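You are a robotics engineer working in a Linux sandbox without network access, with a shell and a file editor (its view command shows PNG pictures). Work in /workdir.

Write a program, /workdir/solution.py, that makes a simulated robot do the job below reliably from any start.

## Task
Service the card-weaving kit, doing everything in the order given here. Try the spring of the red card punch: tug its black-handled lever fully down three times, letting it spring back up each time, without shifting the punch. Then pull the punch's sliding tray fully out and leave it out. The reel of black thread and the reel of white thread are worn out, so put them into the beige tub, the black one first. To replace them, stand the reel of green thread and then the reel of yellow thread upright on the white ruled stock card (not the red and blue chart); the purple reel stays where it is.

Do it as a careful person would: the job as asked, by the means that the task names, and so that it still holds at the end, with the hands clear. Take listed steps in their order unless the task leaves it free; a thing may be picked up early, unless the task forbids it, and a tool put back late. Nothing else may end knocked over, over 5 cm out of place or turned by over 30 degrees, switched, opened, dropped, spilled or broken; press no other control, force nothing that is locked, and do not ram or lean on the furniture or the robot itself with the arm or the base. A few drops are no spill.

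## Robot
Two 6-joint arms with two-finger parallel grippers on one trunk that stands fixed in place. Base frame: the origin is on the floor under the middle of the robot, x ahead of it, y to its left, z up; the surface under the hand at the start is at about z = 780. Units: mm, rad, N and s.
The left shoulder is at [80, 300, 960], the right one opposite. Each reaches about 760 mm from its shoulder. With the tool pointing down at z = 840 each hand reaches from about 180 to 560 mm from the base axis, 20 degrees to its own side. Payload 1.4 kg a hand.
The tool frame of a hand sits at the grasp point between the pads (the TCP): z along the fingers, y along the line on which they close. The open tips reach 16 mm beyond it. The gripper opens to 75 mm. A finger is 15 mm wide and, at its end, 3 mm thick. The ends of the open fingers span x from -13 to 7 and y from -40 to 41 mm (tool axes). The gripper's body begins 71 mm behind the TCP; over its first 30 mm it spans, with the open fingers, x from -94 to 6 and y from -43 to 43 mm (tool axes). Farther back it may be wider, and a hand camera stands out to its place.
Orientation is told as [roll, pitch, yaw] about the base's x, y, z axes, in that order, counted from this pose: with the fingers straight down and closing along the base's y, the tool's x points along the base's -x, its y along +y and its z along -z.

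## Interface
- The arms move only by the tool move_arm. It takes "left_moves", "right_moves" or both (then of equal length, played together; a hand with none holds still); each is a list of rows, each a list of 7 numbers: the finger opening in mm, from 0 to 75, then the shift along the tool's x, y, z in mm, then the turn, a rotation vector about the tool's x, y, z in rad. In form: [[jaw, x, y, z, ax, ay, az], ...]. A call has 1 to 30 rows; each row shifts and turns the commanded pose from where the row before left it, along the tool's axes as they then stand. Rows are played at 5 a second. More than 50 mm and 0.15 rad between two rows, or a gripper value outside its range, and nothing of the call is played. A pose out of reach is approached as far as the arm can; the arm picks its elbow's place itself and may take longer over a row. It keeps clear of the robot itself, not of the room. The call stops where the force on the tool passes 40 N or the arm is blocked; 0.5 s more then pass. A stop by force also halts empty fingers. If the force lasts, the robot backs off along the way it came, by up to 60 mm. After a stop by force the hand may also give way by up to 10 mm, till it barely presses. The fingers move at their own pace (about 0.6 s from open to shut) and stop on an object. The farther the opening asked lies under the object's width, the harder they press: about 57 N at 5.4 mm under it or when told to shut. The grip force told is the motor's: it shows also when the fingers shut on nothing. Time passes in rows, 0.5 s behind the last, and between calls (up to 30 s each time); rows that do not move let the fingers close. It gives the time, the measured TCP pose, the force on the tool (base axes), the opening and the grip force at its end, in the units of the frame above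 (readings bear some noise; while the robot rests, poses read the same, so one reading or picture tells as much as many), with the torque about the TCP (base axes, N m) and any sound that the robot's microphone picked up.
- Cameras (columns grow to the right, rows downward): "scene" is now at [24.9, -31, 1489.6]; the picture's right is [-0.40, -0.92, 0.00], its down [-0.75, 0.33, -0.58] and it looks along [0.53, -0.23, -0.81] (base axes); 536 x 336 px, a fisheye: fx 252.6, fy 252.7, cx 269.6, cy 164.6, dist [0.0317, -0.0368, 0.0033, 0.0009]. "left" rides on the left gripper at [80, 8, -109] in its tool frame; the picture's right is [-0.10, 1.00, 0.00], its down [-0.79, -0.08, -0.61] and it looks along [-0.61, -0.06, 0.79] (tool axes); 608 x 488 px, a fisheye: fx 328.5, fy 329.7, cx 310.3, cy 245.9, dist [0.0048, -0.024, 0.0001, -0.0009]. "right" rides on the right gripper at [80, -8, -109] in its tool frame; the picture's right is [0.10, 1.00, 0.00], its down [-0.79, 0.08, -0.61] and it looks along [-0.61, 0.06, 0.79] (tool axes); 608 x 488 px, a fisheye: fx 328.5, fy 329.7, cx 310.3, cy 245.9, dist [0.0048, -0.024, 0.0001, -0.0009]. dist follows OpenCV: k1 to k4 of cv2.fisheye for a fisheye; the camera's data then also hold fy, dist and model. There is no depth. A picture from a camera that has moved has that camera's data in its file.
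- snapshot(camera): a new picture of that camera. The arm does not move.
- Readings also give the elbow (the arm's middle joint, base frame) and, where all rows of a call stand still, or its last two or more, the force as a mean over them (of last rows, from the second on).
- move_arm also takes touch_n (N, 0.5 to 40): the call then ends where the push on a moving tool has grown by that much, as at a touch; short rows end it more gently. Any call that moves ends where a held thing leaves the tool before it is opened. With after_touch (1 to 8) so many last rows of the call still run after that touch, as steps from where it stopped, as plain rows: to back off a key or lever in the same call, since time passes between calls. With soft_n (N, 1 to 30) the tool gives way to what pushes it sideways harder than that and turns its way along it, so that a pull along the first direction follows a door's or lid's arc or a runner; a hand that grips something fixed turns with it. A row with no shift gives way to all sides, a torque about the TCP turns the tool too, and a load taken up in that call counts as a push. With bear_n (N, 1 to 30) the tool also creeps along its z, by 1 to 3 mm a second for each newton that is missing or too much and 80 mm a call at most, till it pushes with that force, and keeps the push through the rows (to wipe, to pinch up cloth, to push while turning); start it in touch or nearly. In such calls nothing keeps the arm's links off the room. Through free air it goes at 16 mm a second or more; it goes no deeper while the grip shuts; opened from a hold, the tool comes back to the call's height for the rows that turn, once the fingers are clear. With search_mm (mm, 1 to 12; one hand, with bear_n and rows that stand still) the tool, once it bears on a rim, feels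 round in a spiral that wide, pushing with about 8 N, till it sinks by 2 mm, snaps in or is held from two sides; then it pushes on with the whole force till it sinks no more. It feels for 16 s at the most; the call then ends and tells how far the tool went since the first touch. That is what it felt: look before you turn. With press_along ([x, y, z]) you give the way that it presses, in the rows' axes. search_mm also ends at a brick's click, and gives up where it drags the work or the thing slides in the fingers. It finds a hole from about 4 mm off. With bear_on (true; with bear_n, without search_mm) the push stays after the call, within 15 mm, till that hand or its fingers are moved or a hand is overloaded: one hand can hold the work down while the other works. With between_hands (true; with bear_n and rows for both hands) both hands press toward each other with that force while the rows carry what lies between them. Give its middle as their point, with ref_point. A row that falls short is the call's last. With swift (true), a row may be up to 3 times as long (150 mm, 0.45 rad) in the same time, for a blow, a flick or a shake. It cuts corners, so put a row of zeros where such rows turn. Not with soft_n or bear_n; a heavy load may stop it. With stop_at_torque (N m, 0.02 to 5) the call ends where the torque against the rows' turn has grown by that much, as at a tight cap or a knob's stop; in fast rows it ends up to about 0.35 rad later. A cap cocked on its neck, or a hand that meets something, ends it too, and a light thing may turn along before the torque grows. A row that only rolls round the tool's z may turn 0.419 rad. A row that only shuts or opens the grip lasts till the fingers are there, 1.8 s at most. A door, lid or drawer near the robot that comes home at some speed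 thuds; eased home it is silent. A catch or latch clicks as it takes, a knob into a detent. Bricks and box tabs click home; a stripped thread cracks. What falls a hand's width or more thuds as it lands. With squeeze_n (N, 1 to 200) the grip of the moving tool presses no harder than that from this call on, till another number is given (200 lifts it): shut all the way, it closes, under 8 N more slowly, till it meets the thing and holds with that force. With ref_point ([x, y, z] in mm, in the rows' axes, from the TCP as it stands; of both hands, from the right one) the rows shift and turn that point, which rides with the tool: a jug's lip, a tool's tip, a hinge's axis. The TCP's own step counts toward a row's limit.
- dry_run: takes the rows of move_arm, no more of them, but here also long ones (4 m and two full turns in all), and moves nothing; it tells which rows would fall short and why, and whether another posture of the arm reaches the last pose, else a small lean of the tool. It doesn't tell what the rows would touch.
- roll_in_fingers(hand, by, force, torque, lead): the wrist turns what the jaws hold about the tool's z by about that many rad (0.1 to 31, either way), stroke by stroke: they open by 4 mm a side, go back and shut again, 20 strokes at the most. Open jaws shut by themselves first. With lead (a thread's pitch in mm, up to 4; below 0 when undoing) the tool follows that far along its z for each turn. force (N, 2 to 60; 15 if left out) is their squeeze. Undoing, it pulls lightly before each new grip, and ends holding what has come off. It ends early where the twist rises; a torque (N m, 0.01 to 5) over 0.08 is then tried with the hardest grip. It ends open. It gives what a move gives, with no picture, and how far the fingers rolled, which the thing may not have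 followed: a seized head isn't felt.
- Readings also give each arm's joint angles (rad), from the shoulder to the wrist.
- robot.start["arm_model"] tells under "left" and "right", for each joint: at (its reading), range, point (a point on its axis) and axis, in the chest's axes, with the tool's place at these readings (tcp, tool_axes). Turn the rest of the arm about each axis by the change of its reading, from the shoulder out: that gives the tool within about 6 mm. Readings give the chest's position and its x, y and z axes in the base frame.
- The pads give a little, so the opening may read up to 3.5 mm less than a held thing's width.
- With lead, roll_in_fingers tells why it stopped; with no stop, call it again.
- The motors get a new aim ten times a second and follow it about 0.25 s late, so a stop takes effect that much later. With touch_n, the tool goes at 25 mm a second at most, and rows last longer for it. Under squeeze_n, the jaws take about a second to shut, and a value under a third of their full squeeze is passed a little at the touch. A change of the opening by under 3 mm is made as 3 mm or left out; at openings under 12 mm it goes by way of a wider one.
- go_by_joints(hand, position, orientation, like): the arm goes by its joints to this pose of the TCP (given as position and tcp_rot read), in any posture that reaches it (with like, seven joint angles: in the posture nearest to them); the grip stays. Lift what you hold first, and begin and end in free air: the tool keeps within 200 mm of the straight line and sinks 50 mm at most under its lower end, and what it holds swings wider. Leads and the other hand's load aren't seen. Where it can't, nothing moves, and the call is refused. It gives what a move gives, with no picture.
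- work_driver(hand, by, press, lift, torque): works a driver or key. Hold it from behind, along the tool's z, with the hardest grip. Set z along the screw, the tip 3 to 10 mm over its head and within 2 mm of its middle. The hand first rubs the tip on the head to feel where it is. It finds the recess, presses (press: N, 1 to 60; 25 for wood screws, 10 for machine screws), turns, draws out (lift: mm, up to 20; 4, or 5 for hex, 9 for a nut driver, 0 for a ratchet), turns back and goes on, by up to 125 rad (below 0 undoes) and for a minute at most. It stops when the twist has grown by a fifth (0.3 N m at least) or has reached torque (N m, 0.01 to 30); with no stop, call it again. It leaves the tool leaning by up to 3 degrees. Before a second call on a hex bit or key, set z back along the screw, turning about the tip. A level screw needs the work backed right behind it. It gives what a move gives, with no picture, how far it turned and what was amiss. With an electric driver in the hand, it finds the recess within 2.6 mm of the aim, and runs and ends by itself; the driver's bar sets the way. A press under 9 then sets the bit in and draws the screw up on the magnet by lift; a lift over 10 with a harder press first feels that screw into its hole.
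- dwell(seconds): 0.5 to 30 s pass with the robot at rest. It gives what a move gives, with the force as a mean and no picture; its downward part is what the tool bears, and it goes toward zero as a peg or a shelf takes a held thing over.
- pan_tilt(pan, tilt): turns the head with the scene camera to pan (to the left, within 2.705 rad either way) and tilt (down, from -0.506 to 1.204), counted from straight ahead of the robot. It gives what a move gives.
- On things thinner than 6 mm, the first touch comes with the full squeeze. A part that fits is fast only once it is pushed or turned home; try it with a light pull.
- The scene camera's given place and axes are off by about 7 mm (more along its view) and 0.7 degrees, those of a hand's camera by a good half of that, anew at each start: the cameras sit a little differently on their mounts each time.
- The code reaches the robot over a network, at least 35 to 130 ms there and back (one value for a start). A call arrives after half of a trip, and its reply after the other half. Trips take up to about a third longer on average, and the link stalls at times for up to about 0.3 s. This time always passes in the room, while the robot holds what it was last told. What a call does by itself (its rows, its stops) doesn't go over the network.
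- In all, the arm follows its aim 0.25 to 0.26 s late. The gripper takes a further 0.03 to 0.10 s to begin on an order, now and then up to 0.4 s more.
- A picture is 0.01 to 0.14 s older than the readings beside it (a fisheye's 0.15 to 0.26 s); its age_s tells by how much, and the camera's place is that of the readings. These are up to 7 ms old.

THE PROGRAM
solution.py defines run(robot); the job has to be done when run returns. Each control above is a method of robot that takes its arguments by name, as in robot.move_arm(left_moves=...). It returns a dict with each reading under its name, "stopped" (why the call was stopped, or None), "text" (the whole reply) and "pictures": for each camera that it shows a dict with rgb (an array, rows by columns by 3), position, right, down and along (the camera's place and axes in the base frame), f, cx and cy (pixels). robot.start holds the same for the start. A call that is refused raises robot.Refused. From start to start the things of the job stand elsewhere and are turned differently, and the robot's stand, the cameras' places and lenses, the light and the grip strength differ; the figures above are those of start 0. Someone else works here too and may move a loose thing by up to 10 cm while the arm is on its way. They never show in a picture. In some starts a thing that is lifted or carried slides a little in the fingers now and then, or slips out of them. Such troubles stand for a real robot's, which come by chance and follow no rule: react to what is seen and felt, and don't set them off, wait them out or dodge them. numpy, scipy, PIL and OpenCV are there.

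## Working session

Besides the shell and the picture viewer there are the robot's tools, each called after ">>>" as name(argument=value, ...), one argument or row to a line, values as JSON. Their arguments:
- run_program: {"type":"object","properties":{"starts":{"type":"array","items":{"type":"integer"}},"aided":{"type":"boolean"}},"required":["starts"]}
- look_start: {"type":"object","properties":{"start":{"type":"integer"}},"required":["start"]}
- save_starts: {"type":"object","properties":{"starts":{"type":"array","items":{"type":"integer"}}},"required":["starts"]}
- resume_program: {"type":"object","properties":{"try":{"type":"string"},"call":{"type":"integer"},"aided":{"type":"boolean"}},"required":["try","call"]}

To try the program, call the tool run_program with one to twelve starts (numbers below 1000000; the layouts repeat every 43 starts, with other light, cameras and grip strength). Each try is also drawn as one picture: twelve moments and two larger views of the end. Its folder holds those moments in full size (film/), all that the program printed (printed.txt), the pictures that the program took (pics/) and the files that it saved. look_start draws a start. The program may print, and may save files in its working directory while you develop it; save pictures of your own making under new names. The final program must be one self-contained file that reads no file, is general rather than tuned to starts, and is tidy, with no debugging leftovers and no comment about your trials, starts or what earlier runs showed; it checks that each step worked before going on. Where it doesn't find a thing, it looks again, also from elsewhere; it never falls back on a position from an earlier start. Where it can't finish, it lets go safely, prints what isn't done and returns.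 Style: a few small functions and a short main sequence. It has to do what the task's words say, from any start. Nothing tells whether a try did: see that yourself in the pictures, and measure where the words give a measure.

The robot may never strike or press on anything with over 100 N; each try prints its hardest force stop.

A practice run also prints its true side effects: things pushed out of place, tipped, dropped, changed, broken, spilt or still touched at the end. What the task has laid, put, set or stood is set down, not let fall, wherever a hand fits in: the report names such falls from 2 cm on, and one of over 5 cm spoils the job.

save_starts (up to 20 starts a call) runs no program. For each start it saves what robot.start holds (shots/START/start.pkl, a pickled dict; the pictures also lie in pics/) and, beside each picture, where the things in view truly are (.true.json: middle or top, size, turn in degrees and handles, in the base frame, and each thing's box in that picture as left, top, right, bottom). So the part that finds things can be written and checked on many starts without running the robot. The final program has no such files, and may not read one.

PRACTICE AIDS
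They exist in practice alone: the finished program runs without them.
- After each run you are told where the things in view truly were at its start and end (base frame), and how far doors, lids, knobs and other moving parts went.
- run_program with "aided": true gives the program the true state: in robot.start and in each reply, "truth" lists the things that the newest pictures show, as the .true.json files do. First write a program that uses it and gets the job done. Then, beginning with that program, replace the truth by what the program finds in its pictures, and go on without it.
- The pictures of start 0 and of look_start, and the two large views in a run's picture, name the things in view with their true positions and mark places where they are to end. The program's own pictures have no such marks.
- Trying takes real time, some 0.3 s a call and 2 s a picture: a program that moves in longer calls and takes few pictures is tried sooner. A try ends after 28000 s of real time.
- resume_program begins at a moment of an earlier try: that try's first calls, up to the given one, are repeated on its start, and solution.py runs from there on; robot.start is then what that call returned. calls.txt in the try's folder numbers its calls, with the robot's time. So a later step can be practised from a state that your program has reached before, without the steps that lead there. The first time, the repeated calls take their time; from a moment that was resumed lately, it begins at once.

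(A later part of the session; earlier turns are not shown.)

```bash
cd /workdir; cat src/c_camera.py src/d_hand.py
```

```text
# ---------------------------------------------------------------- pictures

# Ranges of log brightness, log red/green, log blue/green and log roughness, each counted from the table's.
COLOURS = {
    "smooth": [(-9, 9), (-9, 9), (-9, 9), (-9, -0.75)],
    "white": [(0.55, 3), (-0.22, -0.06), (0.04, 0.26)],
    "grey": [(-0.35, 3), (-0.22, -0.08), (0.06, 0.26)],
    "pale": [(-0.1, 3), (-0.22, 0.02), (-0.04, 0.26)],
    "beige": [(-0.25, 0.9), (-0.2, -0.06), (-0.08, 0.16)],
    "black": [(-4, -0.7), (-0.25, 0.3), (0.0, 0.35)],
    "dark": [(-4, -0.2), (-0.3, 0.3), (0.08, 0.4)],
    "red": [(-1, 0.8), (0.3, 0.8), (-0.1, 0.25)],
    "green": [(-1.6, 0.6), (-1.2, -0.45), (-0.8, -0.15)],
    "yellow": [(-1, 1), (-0.15, 0.25), (-2.2, -0.8)],
    "purple": [(-1.3, 0.4), (0.12, 0.5), (0.5, 1.3)],
}


def blur(image, width):
    return cv2.GaussianBlur(image, (0, 0), width)


def camera_pose(picture):
    axes = np.transpose([picture["right"], picture["down"], picture["along"]])
    return rigid(Rotation.from_matrix(axes).as_rotvec(), picture["position"])


class View:
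    """A picture with its fisheye lens and its camera's pose."""

    def __init__(self, picture):
        self.rgb, self.pose = np.ascontiguousarray(picture["rgb"]), camera_pose(picture)
        self.focal = np.array([picture["f"], picture.get("fy", picture["f"])], np.float32)
        self.centre = np.array([picture["cx"], picture["cy"]], np.float32)
        self.dist = [float(k) for k in picture.get("dist", (0, 0, 0, 0))]
        self.free, self.depth = np.ones(self.rgb.shape[:2], np.uint8), None

    def pixels(self, points, pose=None):
        """Where points show; far outside the picture if they lie beyond the lens's field."""
        pose = (self.pose if pose is None else pose).astype(np.float32)
        p = (np.asarray(points, np.float32) - place(pose)) @ pose[:3, :3]
        off = np.hypot(p[..., 0], p[..., 1]) + 1e-6
        angle = np.arctan2(off, p[..., 2])
        (k1, k2, k3, k4), a = self.dist, angle * angle
        bent = np.where(angle < 1.0, angle * (1 + a * (k1 + a * (k2 + a * (k3 + a * k4)))), 9)
        return p[..., :2] * (bent / off)[..., None] * self.focal + self.centre

    def read(self, image, points):
        """An image's values at points (m, n, 3), NaN where they are out of sight."""
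        return cv2.remap(image, self.pixels(points), None, cv2.INTER_LINEAR, borderValue=(np.nan,) * 4)

    def paint(self, image, points, value, margin):
        """Fill the outline of a convex body in an image."""
        uv = self.pixels(points)
        uv = uv[length(uv - self.centre) < 2 * self.focal[0]]
        if len(uv) > 2:
            hull = cv2.convexHull(np.round(uv).astype(np.int32))
            cv2.fillConvexPoly(image, hull, value)
            cv2.polylines(image, [hull], True, value, 2 * margin + 1)

    def behind(self, things):
        """A copy of the view that knows how far one can see past the given things."""
        view = copy.copy(self)
        view.depth = np.full(self.free.shape, 1e4, np.float32)
        pieces = [carry(pose, piece) for name, pose in things.items() for piece in PIECES.get(name, ())]
        depths = [length(piece.mean(0) - place(self.pose)) for piece in pieces]
        for index in np.argsort(depths)[::-1]:
            self.paint(view.depth, pieces[index], depths[index] + 5, 1)
        return view

    def find_tones(self, reach):
        """Take the colours relative to the table's; reach is the distance up to which the view is trusted."""
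        logs = np.log(self.rgb.astype(np.float32) + 6)
        grey = logs.mean(2)
        rough = np.log(blur(np.abs(blur(grey, 1.2) - blur(grey, 3)), 2.5) + 0.002)
        tones = np.dstack([grey, logs[..., 0] - logs[..., 1], logs[..., 2] - logs[..., 1], rough])
        tones[self.free == 0] = np.nan
        middle, steps = place(self.pose) + reach / 2 * self.pose[:3, 2], np.linspace(-reach, reach, 80)
        table = self.read(tones, grid(middle[0] + steps, middle[1] + steps, [TABLE])[None])[0]
        self.tones, self.range, self.matches = tones - np.nanmedian(table, 0), reach, {}

    def match(self, colour):
        """How well each pixel fits a colour, from 0 to 1."""
        if colour not in self.matches:
            low, high = np.float32(COLOURS[colour]).T
            tones, margins = self.tones[..., :len(low)], np.float32([0.25, 0.05, 0.07, 0.35])[:len(low)]
            beyond = np.maximum(low - tones, tones - high) / margins
            self.matches[colour] = np.clip(1 - beyond.max(2), 0, 1)
        return self.matches[colour]

    def find_grain(self):
        """Features of the table's grain, found in a plan view: places, descriptors and camera rays."""
        middle = place(self.pose) + 150 * self.pose[:3, 2]
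        steps = np.arange(-320.0, 320)
        plane = grid(middle[0] + steps, middle[1] + steps, [TABLE]).reshape(640, 640, 3)
        grey = np.log(self.rgb.mean(2, dtype=np.float32) + 8)
        seen = self.read(self.free.astype(np.float32), plane) == 1
        seen &= length(plane - place(self.pose)) < 2.8 * (self.pose[2, 3] - TABLE)
        plan = np.nan_to_num(self.read(grey, plane), nan=float(grey.mean()))
        plan = np.clip(128 + 400 * (plan - blur(plan, 12)), 0, 255).astype(np.uint8)
        sift = cv2.SIFT_create(1500, contrastThreshold=0.03, edgeThreshold=20, enable_precise_upscale=True)
        keys = sift.detect(plan, cv2.erode(seen.astype(np.uint8), np.ones((9, 9))))
        keys = [cv2.KeyPoint(*k.pt, k.size, 0, 0, k.octave) for k in {k.pt: k for k in keys}.values()]
        keys, self.marks = sift.compute(plan, keys)
        self.spots = np.array([plane[0, 0] + (k.pt[1], k.pt[0], 0) for k in keys]).reshape(-1, 3)
        self.rays = (self.spots - place(self.pose)) @ self.pose[:3, :3]


def shared_grain(a, b):
    """Camera rays of up to 40 spots of the table that two views share."""
    if min(len(a.spots), len(b.spots)) < 20:
        return None
    near = (length(a.spots[:, None, :2] - b.spots[None, :, :2]) < 60).astype(np.uint8)
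    found = cv2.BFMatcher().knnMatch(a.marks, b.marks, 2, mask=near)
    pairs = np.array([(m[0].queryIdx, m[0].trainIdx) for m in found
                      if len(m) == 2 and m[0].distance < 0.8 * m[1].distance])
    if len(pairs) < 25:
        return None
    _, fits = cv2.findHomography(a.spots[pairs[:, 0], :2], b.spots[pairs[:, 1], :2], cv2.RANSAC, 1.5)
    if fits is None or fits.sum() < 25:
        return None
    pairs = pairs[fits[:, 0] > 0]
    pairs = pairs[::len(pairs) // 40 + 1]
    return a.rays[pairs[:, 0]], b.rays[pairs[:, 1]]


def on_table(pose, rays):
    rays = rays @ pose[:3, :3].T
    return place(pose) + rays * (TABLE - pose[2, 3]) / rays[:, 2:]


def find_fingertip(views, expected):
    """The pixel of an open fingertip: the top of what stays dark in all the views."""
    corner = np.round(expected).astype(int) - 25
    crops = [v.rgb[corner[1]:corner[1] + 60, corner[0]:corner[0] + 50].mean(2) for v in views]
    grey = cv2.resize(np.percentile(crops, 70, axis=0), None, fx=4, fy=4, interpolation=cv2.INTER_CUBIC)
    dark = grey < (np.percentile(grey, 4) + np.median(grey[:60])) / 2
    _, labels, stats, _ = cv2.connectedComponentsWithStats(dark.astype(np.uint8))
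    rows, columns = np.nonzero(labels == 1 + stats[1:, cv2.CC_STAT_AREA].argmax())
    return corner + (np.array([columns[rows < rows.min() + 8].mean(), rows.min()]) + 0.5) / 4 - 0.5


# ---------------------------------------------------------------- arms

JOINTS = [0, 1, 3, 4, 5, 6]
OPEN, TOUCH = 75.0, 6.5
FINGERTIPS = np.array([[4.3, -39.6, 16.0], [4.3, 39.6, 16.0]])
# Likely size of the errors of: joint readings, arm base (turn, shift), tool length, camera mount (turn, shift).
ERROR_SIZES = np.r_[rad([0.8, 0.4, 0.6, 3.5, 3.5, 3.5]), rad([0.3, 0.4, 0.1]), [10, 10, 8], [2, 2, 4],
                    rad([0.3] * 3), [4] * 3]
SAG, BACKLASH = np.r_[0, rad(0.55), np.zeros(19)], rad(0.14)
STIFFNESS = np.array([1e5, 1e5, 1e5, 1.3e4, 1.3e4, 1.3e4])  # of the joints, N mm per rad
FRICTION = np.array([3.5, 11, 6, 5.5, 5.5, 5]) / 1000  # by how much they trail their aim
LONGEST_LEAD = 0.158  # an aim much farther ahead of a joint counts as a blocked arm


class Hand:
    """One arm: its kinematics, corrected by the errors found from its camera, and its moves."""

    def __init__(self, robot, side):
        start, model = robot.start, robot.start["arm_model"][side]
        chest = rigid(Rotation.from_matrix(np.transpose(start["chest axes"])).as_rotvec(), start["chest position"])
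        self.robot, self.side, self.reading, self.slack = robot, side, start, np.zeros(6)
        self.at, self.limits = np.array(model["at"])[JOINTS], np.array(model["range"])[JOINTS]
        self.limits += [0.06, -0.06]
        self.limits[2, 0] = 0.45  # short of the stretched elbow
        self.points = carry(chest, np.array(model["point"])[JOINTS])
        self.axes = np.array(model["axis"])[JOINTS] @ chest[:3, :3].T
        self.tool_at = chest @ rigid(Rotation.from_matrix(np.transpose(model["tool_axes"])).as_rotvec(), model["tcp"])
        self.mount = np.linalg.inv(self.nominal(self.q)) @ camera_pose(start["pictures"][side])
        self.errors, self.aim = SAG, self.q
        self.jaw, self.tips = OPEN, None
        self.held = self.load = self.way_back = None  # of a reel: its name, its pose in the tool's frame, its old place

    def told(self, name):
        return np.array(self.reading[f"{self.side}_{name}"])

    @property
    def q(self):
        return self.told("joint angles")[JOINTS] + self.slack

    def links(self, q):
        steps = rigid(self.axes * (q - self.at)[..., None], self.points) @ rigid(shift=-self.points)
        return list(itertools.accumulate(np.moveaxis(steps, -3, 0), np.matmul))

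    def nominal(self, q):
        """The tool's pose as the robot reckons it."""
        return self.links(q)[-1] @ self.tool_at

    def base(self):
        return rigid(self.errors[6:9], self.points[0] + self.errors[9:12]) @ rigid(shift=-self.points[0])

    def tool(self, q=None):
        """The tool's true pose."""
        q = self.q if q is None else q
        return self.base() @ self.nominal(q + self.errors[:6]) @ rigid(shift=self.errors[12:15])

    def lens(self):
        """The camera's true pose in the tool's frame."""
        return self.mount @ rigid(self.errors[15:18], self.errors[18:21])

    def heading(self, point):
        return bearing(point - self.points[0])

    def solve(self, poses):
        """Joint readings that give true tool poses (n, 4, 4), and which of them are in reach."""
        goals = np.linalg.inv(self.base()) @ poses @ rigid(shift=-self.errors[12:15])
        q = np.tile(self.at, (len(goals), 1))
        q[:, 0] = self.axes[0, 2] * self.heading(place(goals))
        q[:, 5] = 0
        for _ in range(16):
            links = np.stack(self.links(q + self.errors[:6]), 1)
            now = links[:, -1] @ self.tool_at
            shift, turn = between(now, goals)
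            axes = np.einsum("njab,jb->nja", links[..., :3, :3], self.axes)
            arms = place(now)[:, None] - np.einsum("njab,jb->nja", links[..., :3, :3], self.points) - place(links)
            effect = np.concatenate([np.cross(axes, arms) @ now[:, :3, :3], 200 * axes @ now[:, :3, :3]], 2)
            miss = np.c_[shift, 200 * turn]
            step = np.linalg.solve(effect @ effect.swapaxes(1, 2) + 25 * np.eye(6), effect @ miss[..., None])[..., 0]
            q = np.clip(q + step / np.maximum(1, np.abs(step).max(1, keepdims=True) / 0.4), *self.limits.T)
        return q, length(miss) < 0.5

    def room(self, things, poses):
        """Clearance of the hand, with what it holds, at tool poses."""
        room = gaps(things, poses, hand_balls(self.jaw)).min(0)
        return room if self.load is None else np.minimum(room, gaps(things, poses @ self.load, REEL_BALLS).min(0))

    def play(self, path, **options):
        """Command a row for each set of joint angles."""
        poses = self.nominal(np.vstack([self.aim, path]))
        rows = np.c_[(np.full(len(path), self.jaw), *between(poses[:-1], poses[1:]))].tolist()
        for first in range(0, len(rows), 30):
            before = self.q
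            self.reading = self.robot.move_arm(**{f"{self.side}_moves": rows[first:first + 30]}, **options)
            self.slack[0] = np.clip(self.slack[0] + before[0] - self.q[0], -BACKLASH, BACKLASH)
            if self.reading["stopped"]:
                self.aim = self.q
                raise Failed(f"the {self.side} arm stopped: {self.reading['stopped']}")
        self.aim = np.array(path[-1])

    def settle(self):
        """Forget an aim that the arm is plainly not following; the robot resets it where it falls short."""
        if np.abs(self.aim - self.q).max() > 0.035:
            self.aim = self.q

    def glide(self, way, pace=40.0, **options):
        """Ease through joint waypoints at up to pace mm a row."""
        way = np.vstack([self.aim, way])
        fine = np.vstack([np.linspace(a, b, 10, endpoint=False) for a, b in zip(way, way[1:])] + [way[-1]])
        poses = self.nominal(fine)
        shift, turn = between(poses[:-1], poses[1:])
        done = np.r_[0, np.cumsum(np.maximum(length(shift), 320 * length(turn)) + 1e-6)]
        count = int(done[-1] / pace) + 3
        stops = np.cumsum(np.minimum(np.minimum(np.arange(count), np.arange(count)[::-1]) + 1, 3))
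        self.play(np.transpose([np.interp(stops / stops[-1] * done[-1], done, j) for j in fine.T]), **options)

    def steer(self, pose, within=np.inf):
        """Make a short move to a tool pose, then take up what friction leaves till the hand is within so many mm."""
        q = self.solve(pose[None])[0][0]
        for _ in range(7):
            self.settle()
            self.glide([self.aim + q - self.q], pace=12)
            shift, turn = between(self.tool(), self.tool(q))
            if length(shift) < within and length(turn) < within / 60 or self.borne() > TOUCH:
                break

    def follow(self, path, within):
        """Come down a path, most exactly at its end. Returns whether it got there without bearing on something."""
        for left, pose in zip(range(len(path), 0, -1), path):
            self.steer(pose, within * min(left, 3))
            if self.borne() > TOUCH:
                return False
        return True

    def haul(self, pose, force, direction, point=(0, 0, 0)):
        """Draw what is gripped to a pose, with a force that acts at a point of the tool's frame.

        Returns how many N it lacked in a direction.
        """
        q, point = self.solve(pose[None])[0][0], rigid(shift=point)
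        levers = place((self.tool(q + 1e-4 * np.eye(6)) - self.tool(q)) @ point) / 1e-4
        lead = q - self.q + levers @ force / STIFFNESS + FRICTION * np.tanh((q - self.q) / 0.01)
        self.glide([self.q + lead / max(1, np.abs(lead).max() / LONGEST_LEAD)], 12)
        return place((pose - self.tool()) @ point) @ direction / ((levers @ direction) ** 2 / STIFFNESS).sum()

    def borne(self):
        return self.told("wrist_force")[2]

    def grip(self, jaw, force=30):
        """Set the fingers; returns their opening."""
        self.jaw = min(float(jaw), OPEN)
        self.play([self.aim] * 5, squeeze_n=force)
        return self.width()

    def width(self):
        return float(self.told("gripper_width"))

    def check_load(self):
        if self.held and self.width() < 18:
            raise Failed(f"the {self.held} reel has left the fingers")

    def view(self):
        """A picture from the hand at rest."""
        self.reading = self.robot.dwell(seconds=0.5)
        view = View(self.robot.snapshot(camera=self.side)["pictures"][self.side])
        view.hand, view.q, view.pose = self, self.q, self.tool() @ self.lens()
        for part in hand_parts(self.width()):
            view.paint(view.free, carry(self.tool(), part), 0, 4)
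        view.free[int(view.pixels(carry(self.tool(), np.array([[6.0, 0, -72]])))[0, 1]):] = 0
        return view


def calibrate(hand, views, ties):
    """Fit the arm's errors so that its views agree on the table's grain and show the fingertips where they are."""
    own = [v for v in views if v.hand is hand]
    ties = [tie for tie in ties if hand in (tie[0].hand, tie[1].hand)]

    def misfits(scaled):
        hand.errors = SAG + scaled * ERROR_SIZES
        for view, pose in zip(own, hand.tool(np.array([v.q for v in own])) @ hand.lens()):
            view.pose = pose
        parts = [np.zeros((0, 2))]
        for a, b, rays_a, rays_b in ties:
            here, there = on_table(a.pose, rays_a), on_table(b.pose, rays_b)
            spread = 0.008 * (length(here - place(a.pose)) + length(there - place(b.pose)))
            parts.append((here - there)[:, :2] / spread[:, None])
        tips = [] if hand.tips is None else 2 * (own[0].pixels(FINGERTIPS, hand.lens()) - hand.tips).ravel()
        return np.vstack(parts), np.r_[scaled, tips]

    scaled = (hand.errors - SAG) / ERROR_SIZES
    for outlier in (8, 4, 2, 1, 1, 1):
        apart, rest = misfits(scaled)
        weight = 1 / (1 + (length(apart)[:, None] / outlier) ** 2)
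        slopes = [np.r_[(weight * (a - apart)).ravel(), r - rest] / 0.01
                  for a, r in map(misfits, scaled + 0.01 * np.eye(len(scaled)))]
        scaled = scaled - np.linalg.lstsq(np.transpose(slopes), np.r_[(weight * apart).ravel(), rest], rcond=None)[0]
    misfits(scaled)
```

```bash
cd /workdir; cat src/e_find.py src/f_bench.py
```

```text
# ---------------------------------------------------------------- finding things

def outline(half_x, half_y, z, count=5):
    """Points along a rectangle's edges and their outward directions."""
    along = np.linspace(-0.9, 0.9, count)
    points = np.vstack([grid([-1, 1], along, [1]), grid(along, [-1, 1], [1])])
    return points * (half_x, half_y, z), np.trunc(points) * (1, 1, 0)


def rings(*sizes, count=12):
    """Points on circles (radius, z) and their outward directions."""
    return np.vstack([ring(*size, count) for size in sizes]), np.tile(ring(1, 0, count), (len(sizes), 1))


def reel_pattern(colour, flange="white"):
    ends = np.repeat([Z, -Z], 8, 0)
    face, out = rings((9, REEL_HALF), (9, -REEL_HALF), count=8)
    return [(flange, face, ends), ("brighter", face - 8.2 * out, ends, face - 1.5 * out),
            (colour, *rings((12.3, -12), (12.3, 0), (12.3, 12))),
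            ("brighter", np.vstack([face + 6.5 * out, face - 7 * out]), np.vstack([ends, ends]),
             np.vstack([face + 3.5 * out, face - 4 * out]))]


def vessel_pattern(colour, rim, height, *walls):
    lip, out = rings((rim, height), count=48)
    wall, facing = rings(*walls)
    return [(colour, wall - 3 * facing, 0.5 * Z - facing), ("not " + colour, (lip + 6 * out)[::2], -out[::2]),
            (colour, wall, facing + 0.3 * Z), ("rim", lip + 2 * out, Z, lip - 1.5 * out)]


def tub_pattern():
    wall, facing = rings((57, 68), (54, 45))
    smooth = ("smooth", np.vstack([wall - 3 * facing, wall]), np.vstack([0.5 * Z - facing, facing - 0.1 * Z]))
    return vessel_pattern("beige", 62, 95, (60, 85), (57, 62)) + [smooth]


def card_pattern():
    edge, out = outline(63.5, 38, 0)
    return [("white", grid([-45, 0, 45], [-22, 22], [0]), Z), ("not white", edge + 10 * out, Z),
            ("white", edge - 8 * out, Z), ("brighter", edge + 2 * out, Z, edge - 2 * out)]


def punch_pattern():
    bed, out = outline(75, 55, 15)
    bed, top = bed - 75 * X, outline(71, 52, 60)[0] + 75 * X
    free = out[:, 0] < 1
    return [("red", np.vstack([grid([-125, -50], [-35, 35], [15]), grid([25, 80], [-35, 35], [60])]), Z),
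            ("not red", np.vstack([bed + 18 * out, top + 18 * out])[np.r_[free, out[:, 0] > -1]], Z),
            ("red", np.vstack([(bed - 3 * out)[free], top - 3 * out]), Z),
            ("not red", (bed + 2 * out)[free], -out[free] + 0.4 * Z),
            ("not red", (bed + 2 * out - 15 * Z)[free], out[free] + 0.4 * Z),
            ("black", TAB + grid([-3], [-12, 0, 12], [-8, 0, 8]), Z - X)]


# Terms: (what is expected, at which points, facing which way[, points to compare them with]).
PATTERNS = {
    "punch": punch_pattern(),
    "lever": [("dark", grid(np.linspace(-180, -130, 6), [-10, 0, 10], [-6, 0, 6]), -X),
              ("not dark", grid([-180, -165], [-10, 0, 10], [-17, -13, 13, 17]), -X)],
    "tray": [("black", grid([-3], [-13, 0, 13], [-9, 0, 10]), Z - X), ("red", grid([-3], [-26, 26], [-9, 0]), Z - X)],
    "tub": tub_pattern(),
    "dish": vessel_pattern("grey", 47.5, 33, (46, 28), (43, 20)),
    "card": card_pattern(),
    **{name: reel_pattern("grey" if name == "white" else name) for name in REELS},
    **{"shaded " + name: reel_pattern("pale" if name == "white" else name, "pale") for name in REELS},
}


def contrast(kind, outer, inner):
    """How clearly pairs of tones (poses, pairs, 4) show a bright inner side, or a rim that runs along the pairs."""
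    if kind == "brighter":
        return np.tanh(2 * np.maximum(inner - outer, 0)[..., 0])
    across, along = (length((inner - other) * (6, 15, 15, 0)) for other in (outer, np.roll(inner, 1, 1)))
    return np.tanh(np.maximum(across - 2 * along, 0))


def agreement(views, poses, kind, points, facing, others=None):
    """How well the views bear out one term of a pattern at each pose, from 0 to 1."""
    total, seen = np.full(len(poses), 0.02), np.full(len(poses), 0.08)
    facing, size = np.broadcast_to(facing, points.shape), length(points).max()
    for view in views:
        offset = place(view.pose) - place(poses)
        near = np.flatnonzero((length(offset) < 2 * view.range) & (size - offset @ view.pose[:3, 2] > 0.6 * length(offset)))
        for part in np.array_split(near, len(near) // 8000 + 1) if len(near) else ():
            eye, here = np.einsum("na,nab->nb", offset[part], poses[part, :3, :3]), carry(poses[part], points)
            if others is None:
                value = view.read(view.match(kind.split()[-1]), here)
                value = 1 - value if kind.startswith("not") else value
            else:
                value = contrast(kind, view.read(view.tones, here), view.read(view.tones, carry(poses[part], others)))
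            distance = length(eye[:, None] - points)
            weight = (eye @ facing.T - (points * facing).sum(1) > 0.25 * distance) & np.isfinite(value)
            if view.depth is not None:
                weight &= distance < view.read(view.depth, here)
            weight = weight / (0.5 + np.square(np.square(distance / view.range)))
            total[part] += (weight * np.nan_to_num(value)).mean(1)
            seen[part] += weight.mean(1)
    return total / seen


def rate(name, views, poses):
    """The poses that best fit a thing's pattern, best first, and their scores; poor ones drop out term by term."""
    terms = np.zeros((len(poses), 0))
    for term in PATTERNS[name]:
        terms = np.c_[terms, agreement(views, poses, *term)]
        scores = np.exp(np.log(terms + 0.1).mean(1)) - 0.1
        best = np.argsort(-scores)[:max(300, len(poses) // 6)]
        poses, terms, scores = poses[best], terms[best], scores[best]
    return poses, np.minimum(scores, terms.min(1) + 0.3)


def best(name, views, poses):
    poses, scores = rate(name, views, poses)
    return poses[0], scores[0]


def fit(name, views, poses, turn, shift):
    """The best pose near the given ones, and its score; turn and shift are the first steps about the base's axes."""
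    dice = np.random.default_rng(0)
    for size in 0.7 ** np.arange(7):
        poses = rate(name, views, poses)[0][:int(40 * size) + 6]
        seeds, steps = poses[np.arange(200) % len(poses)], size * dice.normal(size=(2, 200, 3))
        poses = np.vstack([poses, rigid(steps[0] * turn, place(seeds) + steps[1] * shift) @ rigid(shift=-place(seeds)) @ seeds])
    pose, score = best(name, views, poses)
    mistaken = name in REELS and any(best(other, views, pose[None])[1] > score + 0.01 for other in REELS)
    return pose, 0.0 if mistaken else score


# ---------------------------------------------------------------- the bench: what is where, and how to get there

GUESS, FOUND, LIKELY, SURE = 0.4, 0.55, 0.6, 0.65  # scores of a fit
LEVEL = X + Y
LYING = about(Z, np.arange(12) * np.pi / 12) @ about(Y, np.pi / 2)
# For the search of each thing: the grid's step and the turns that look different.
SEARCHES = {"punch": (16, np.arange(40) * np.pi / 20), "card": (12, np.arange(12) * np.pi / 12),
            "dish": (6, [0]), "tub": (10, [0]), **dict.fromkeys(REELS, (4, [0]))}
# Views that calibrate a hand: heading in the sweep, tilt, yaw, lean (degrees), reach and height over the table.
SURVEY = [(-32, 8, 10, 0, 330, 200), (-24, 32, 30, -12, 520, 190), (-12, 12, -35, 14, 390, 170),
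          (0, 0, 50, 0, 280, 170), (2, 34, -10, 0, 540, 180), (14, 14, 30, -16, 400, 200),
          (24, 30, -35, 12, 490, 200), (32, 6, -15, 0, 330, 190)]
YAWS = rad(np.arange(0, 360, 10))


def upright(reel):
    return abs(reel[2, 2]) > 0.97


def way_in(goals, rise, slant, pitch=0.0, steps=4):
    """Paths (n, steps, 4, 4) that come down by rise to goal poses, from slant back and tilted further by pitch."""
    share, back = np.linspace(1, 0, steps)[:, None], np.cross(Z, goals[:, :3, 1])
    shift = share[..., None] * rise * (Z + np.reshape(slant, (-1, 1)) * back)
    return (rigid(shift=shift) @ goals @ about(Y, -share * pitch)).swapaxes(0, 1)


class Bench:
    """Both hands, their views so far, and the poses of the things."""

    def __init__(self, robot):
        self.robot, self.things, self.views, self.ties = robot, {}, [], []
        self.hands = [Hand(robot, side) for side in ("right", "left")]
        self.working, self.tugs, self.pulled, self.binned = None, 0, 0.0, set()

    def within(self, name, points):
        """Whether points lie over the inside of the tub or the dish."""
        if name not in self.things:
            return np.zeros(np.shape(points)[:-1], bool)
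        return length((points - place(self.things[name]))[..., :2]) < {"tub": 55, "dish": 42}[name]

    def floor(self, points):
        return TABLE + 4 * (self.within("tub", points) | self.within("dish", points))

    def note(self, name, pose):
        self.things[name] = pose
        if name == "punch":
            self.things.update(lever=pose @ lever_frame(0), tray=pose @ rigid(shift=TAB - self.pulled * X))

    def vacant(self, name, spots):
        """The spots that no other thing of the same kind takes up."""
        kind, room = (REELS, 24) if name in REELS else (("tub", "dish", "card"), 70)
        for other in without(self.things, name).keys() & kind:
            spots = spots[length((spots - place(self.things[other]))[:, :2]) > room]
        return spots

    def search(self, name, views, middle=None, lying=False):
        """Look for a thing in views, around a point or anywhere in reach."""
        step, turns = SEARCHES[name]
        if middle is None:
            spots = grid(np.arange(-200, 950, step), np.arange(-1100, 1100, step), [TABLE])
            reach = np.min([length((spots - hand.points[0])[:, :2]) for hand in self.hands], 0)
            spots = spots[(reach > 200) & (reach < 780)]
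        else:
            spots = grid(*(np.arange(m - 130, m + 130, step) for m in middle[:2]), [TABLE])
        if name in REELS:
            spots[:, 2] = self.floor(spots) + (REEL_RADIUS if lying else REEL_HALF)
        turns = LYING if lying else about(Z, np.array(turns))
        poses = (rigid(shift=self.vacant(name, spots))[:, None] @ turns).reshape(-1, 4, 4)
        return fit(name, views, poses, 0.08 * Z * (len(turns) > 1), step / 2 * LEVEL)

    def obstacles(self, name, view):
        """A view with what the other things, and a reel in the hand, hide of a thing."""
        things = without(self.things, "punch" if name in ("lever", "tray") else name)
        if view.hand.held:
            things[view.hand.held] = view.hand.tool(view.q) @ view.hand.load
        return view.behind(things)

    def update(self, name, view, doubt=0.0):
        """Find a known thing again, at its place or else around it. Returns whether it was found.

        doubt: by how much a new place must fit better than the old one to be believed.
        """
        old, views = self.things[name], [self.obstacles(name, view)]
        turns = name in ("punch", "card") or name in REELS and not upright(old)
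        pattern = "shaded " * (name in REELS) + name
        if name in SEARCHES:
            pose, score = fit(pattern, views, old[None], 0.03 * Z * turns, 4 * LEVEL)
        else:
            across = Z if name == "lever" else Y
            pose, score = best(name, views, old @ rigid(shift=np.outer(np.arange(-10, 10, 0.5), across)))
        if score < SURE and name in SEARCHES:
            elsewhere = self.search(name, views, place(old))
            pose, score = elsewhere if elsewhere[1] > max(SURE, score + 0.15) else (pose, score)
        if score >= max(FOUND, best(pattern, views, old[None])[1]) + doubt:
            self.note(name, pose)
        return score >= FOUND

    def look_in_tub(self, name, view):
        """See where a reel that is in the tub has come to rest."""
        spots = carry(self.things["tub"], grid(*[np.arange(-39, 40, 3)] * 2, [4]))
        spots = rigid(shift=self.vacant(name, spots[length((spots - place(self.things["tub"]))[:, :2]) < 39]))
        views, found = [self.obstacles(name, view)], []
        for turns, height in ((np.eye(4)[None], REEL_HALF), (LYING, REEL_RADIUS)):
            poses = (spots[:, None] @ rigid(shift=height * Z) @ turns).reshape(-1, 4, 4)
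            found.append(fit("shaded " + name, views, poses, 0.08 * Z, 1.5 * LEVEL))
        pose, score = max(found, key=lambda each: each[1])
        if score >= FOUND:
            self.note(name, pose)
        return score >= FOUND

    def sight(self, name, eyes, point):
        """Clearance of the lines of sight from camera places to a point of a thing."""
        line = rigid(shift=point + np.linspace(0.1, 0.9, 15)[:, None, None] * (eyes - point)).reshape(-1, 4, 4)
        return gaps(without(self.things, name), line, np.zeros((1, 4)))[1:].min(0, initial=99).reshape(15, -1).min(0)

    def look(self, hand):
        """Take a view and tie it to the earlier ones by the table's grain."""
        view = hand.view()
        view.find_grain()
        for other in sorted(self.views, key=lambda v: length(place(v.pose) - place(view.pose)))[:6]:
            shared = shared_grain(view, other)
            if shared:
                self.ties.append((view, other, *shared))
        self.views.append(view)
        if hand.tips is not None:
            calibrate(hand, self.views, self.ties)
        view.find_tones(300)
        return view

    def in_plain_view(self, name, view):
        point, eye = place(self.things[name]) + 20 * Z, place(view.pose)
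        return (np.isfinite(view.read(view.tones, point[None, None])).all() and length(point - eye) < 400
                and self.sight(name, eye[None], point)[0] > 8)

    def refresh(self, hand, wanted):
        """Look, and bring the things in plain view up to date. Returns whether the wanted one is among them."""
        view, found = self.look(hand), False
        hand.check_load()
        for name in [name for name in (*SEARCHES, "lever", "tray") if name in self.things]:
            if name == wanted:
                found = self.update(name, view)
            elif name in self.binned:
                if wanted == "tub":
                    self.look_in_tub(name, view)
            elif name in SEARCHES and self.in_plain_view(name, view):
                self.update(name, view, doubt=0.1)
        return found

    def choose(self, hands, paths, costs, jaw, things, room=12.0, loads=None):
        """Cost, hand and index of the cheapest path of tool poses (n, steps, 4, 4), given reach and clearance.

        loads: the pose in the tool's frame of the reel that is carried along each path.
        """
        least, balls, goals = (np.inf, None, None), hand_balls(jaw), paths[:, -1]
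        for hand in hands:
            swing = np.abs(wrap(bearing(goals[:, :3, 1]) - np.pi / 2 - hand.heading(place(goals))))
            own = np.where(swing < 2.3, costs + 2 * swing + length(place(goals) - hand.points[0]) / 200, np.inf)
            for batch in np.array_split(np.argsort(own), len(own) // 400 + 1):
                worst = np.zeros(len(batch))
                for step in range(paths.shape[1])[::-1]:
                    batch, worst = (each[own[batch] + worst < least[0]] for each in (batch, worst))
                    if not len(batch):
                        break
                    q, reached = hand.solve(paths[batch, step])
                    batch, worst, q = batch[reached], worst[reached], q[reached]
                    cost = 20 * np.maximum(0.2 - np.minimum(q - hand.limits[:, 0], hand.limits[:, 1] - q).min(1), 0)
                    cost += crowding(gaps(things, paths[batch, step], balls), room)
                    if loads is not None:
                        clear = gaps(without(things, "gripped"), paths[batch, step] @ loads[batch], REEL_BALLS)
                        cost += crowding(clear[1:] + 2, 9)
                    worst = np.maximum(worst, cost)
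                if (own[batch] + worst < least[0]).any():
                    least = (own[batch] + worst).min(), hand, batch[(own[batch] + worst).argmin()]
        if least[1] is None:
            raise Failed("no clear way within reach")
        return least

    def travel(self, hand, pose, pace=40.0):
        """Go to a tool pose by the joints, in an arch as high as the things on the way ask."""
        if self.working not in (None, hand):
            self.park(self.working)
        self.working = hand
        hand.settle()
        along = np.linspace(0, 1, 25)[:, None]
        line = hand.aim + along * (hand.solve(pose[None])[0][0] - hand.aim)
        arches = grid([0], -np.arange(0, 0.7, 0.06), [0, 0.25], [0], [0], [0])
        ways = np.clip(line + arches[:, None] * np.sin(np.pi * along) ** 0.5, *hand.limits.T)
        poses, points = hand.tool(ways.reshape(-1, 6)), place(hand.tool(line))
        lack = np.zeros(len(ways))
        for things, wanted in ((self.things, 28), ({}, 100 if hand.load is None else 25)):
            room = hand.room(things, poses).reshape(len(ways), -1)
            wanted = np.minimum(wanted, np.minimum(room[0, 0] + 0.3 * length(points - points[0]),
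                                                   room[0, -1] + 0.3 * length(points - points[-1])))
            lack += np.maximum(wanted - 2 - room, 0).max(1) * (1 if things else 0.1)
        hand.glide(ways[lack.argmin(), 1:], pace)

    def around(self, hand, heading, reach, height):
        """A pose in the arm's own polar terms."""
        return rigid(heading * Z, [*hand.points[0, :2], TABLE + height]) @ rigid(shift=reach * X)

    def park(self, hand):
        self.working = None
        self.travel(hand, self.around(hand, rad(25) * np.sign(hand.points[0, 1]), 250, 210) @ attitude(0, rad(5)))
        self.working = None

    def survey(self, hand):
        """Sweep the table with a hand's camera, and calibrate the hand on those views."""
        punch, outward, views = self.things["punch"], np.sign(hand.points[0, 1]), []
        middle = outward * np.clip(outward * (hand.heading(place(punch)) + bearing(punch[:3, 0])) / 2, -0.35, 1.0)
        for heading, tilt, yaw, lean, reach, height in SURVEY:
            pose = self.around(hand, middle + rad(heading), reach, height) @ attitude(rad(yaw), rad(tilt), rad(lean))
            while hand.room(self.things, pose[None])[0] < 55:
                pose = rigid(shift=10 * Z - 10 * about(Z, middle + rad(heading))[:3, 0]) @ pose
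            self.travel(hand, pose)
            views.append(self.look(hand))
        hand.tips = np.array([find_fingertip(views, uv) for uv in views[0].pixels(FINGERTIPS, hand.lens())])
        calibrate(hand, self.views, self.ties)

    def view_point(self, hands, name, point, side):
        """Bring a hand's camera to where it sees a point, from the side asked if it can. Returns the hand."""
        yaw, tilt, distance = grid(YAWS, rad(np.arange(0, 56, 5)), [155, 210]).T
        poses = rigid(shift=point) @ attitude(yaw, tilt) @ rigid(shift=np.outer(distance, (0.1, 0, -1)))
        hidden = np.maximum(15 - self.sight(name, place(poses @ hands[0].lens()), point), 0)
        nearest = min(hands, key=lambda hand: length(point - hand.points[0]))
        costs = 8 * np.abs(tilt - 0.2) + 8 * np.abs(wrap(yaw - nearest.heading(point) - side)) + distance / 50 + 2 * hidden
        _, hand, index = self.choose(hands, poses[:, None], costs, OPEN, self.things, room=50)
        self.travel(hand, poses[index])
        return hand

    def inspect(self, name, hands=None):
        """Look at a thing afresh; if it is not about its old place, from other sides and then all over."""
        hands, first = hands or self.hands, len(self.views)
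        for side in (0, 0.8, -0.8):
            hand = self.view_point(hands, name, place(self.things[name]) + 15 * Z, side)
            if self.refresh(hand, name) or side and self.locate(name, self.views[first:], place(self.things[name])):
                return
        self.hunt(name, hands, first)

    def locate(self, name, views, middle=None, least=LIKELY):
        """Search for a thing in several views; a reel may lie or lean. Returns whether it was found."""
        found = [self.search(name, views, middle)]
        if name in REELS and found[0][1] < SURE:
            pose, _ = self.search(name, views, middle, lying=True)
            found.append(fit(name, views, pose[None], 0.2, 3))
        pose, score = max(found, key=lambda each: each[1])
        if score >= least:
            self.note(name, pose)
        return score >= least

    def hunt(self, name, hands, first):
        """Sweep all that the hands reach for a thing; a reel that was lost may be in the tub."""
        if name in REELS and name in self.things:
            self.inspect("tub", hands)
            if self.look_in_tub(name, self.views[-1]):
                return
        for hand in hands:
            for heading in rad(np.array([45, 20, -5, -30, -55, -80])) * -np.sign(hand.points[0, 1]):
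                for reach in (420, 600):
                    with contextlib.suppress(Failed):
                        self.view_point([hand], name, place(self.around(hand, heading, reach, 40)), 0)
                    self.look(hand)
                if self.locate(name, self.views[-4:]):
                    return
        if not self.locate(name, self.views[first:], least=FOUND):
            raise Failed(f"the {name} {'reel ' * (name in REELS)}is nowhere to be seen")

    def glance(self, pan):
        """A view from the head."""
        self.robot.pan_tilt(pan=pan, tilt=0.9)
        self.robot.dwell(seconds=0.5)
        view = View(self.robot.snapshot(camera="scene")["pictures"]["scene"])
        view.find_tones(900)
        return view

    def explore(self):
        """Find the punch from the head, then calibrate both hands and find everything with them."""
        for hand in self.hands:
            hand.glide(hand.solve((rigid(shift=[-30, 0, 70]) @ hand.tool())[None])[0])
            self.park(hand)
        views = [self.glance(pan) for pan in (0, -0.7)]
        if not (self.locate("punch", views)
                or self.locate("punch", views + [self.glance(pan) for pan in (-1.4, 0.7, 1.4)], least=GUESS)):
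            raise Failed("the punch is nowhere to be seen")
        for hand in self.hands:
            self.survey(hand)
        self.hands = [hand for hand in self.hands if sum(tie[0].hand is hand for tie in self.ties) >= 6]
        if not self.hands:
            raise Failed("the table's grain is too faint to steer by")
        for name in SEARCHES:
            middle = place(self.things[name]) if name in self.things else None
            if not self.locate(name, self.views, middle) and name != "purple":
                self.hunt(name, self.hands, 0)

    def approach(self, name, plan):
        """Hover at the start of a planned path till a look shows nothing moved. Returns the hand and the path."""
        for _ in range(5):
            hand, path, jaw = plan()
            before = dict(self.things)
            self.travel(hand, path[0], 25 if hand.held else 40)
            if not hand.held:
                hand.grip(jaw)
            hand.steer(path[0], 5)
            if not self.refresh(hand, name):
                self.inspect(name if name in SEARCHES else "punch", [hand] if hand.held else None)
            elif all(length(place(self.things[key] - before[key])) < 8 for key in before):
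                return hand, self.things[name] @ np.linalg.inv(before[name]) @ path
        raise Failed(f"could not get over the {name}")

    def withdraw(self, hand):
        """Back a hand out of wherever it is, by the clearest way up."""
        rise = 120 if self.within("tub", place(hand.tool())) else 50
        slant, pitch = grid([0, 0.15, 0.3, 0.6, 1.5], [0, 0.2]).T
        ways = way_in(np.tile(hand.tool(), (len(slant), 1, 1)), rise, slant, pitch, 6)[:, -2::-1]
        poses = ways.reshape(-1, 4, 4)
        room = np.where(hand.solve(poses)[1], np.minimum(hand.room(self.things, poses), 15), -20)
        for pose in ways[room.reshape(len(ways), -1).sum(1).argmax()]:
            hand.steer(pose)
```

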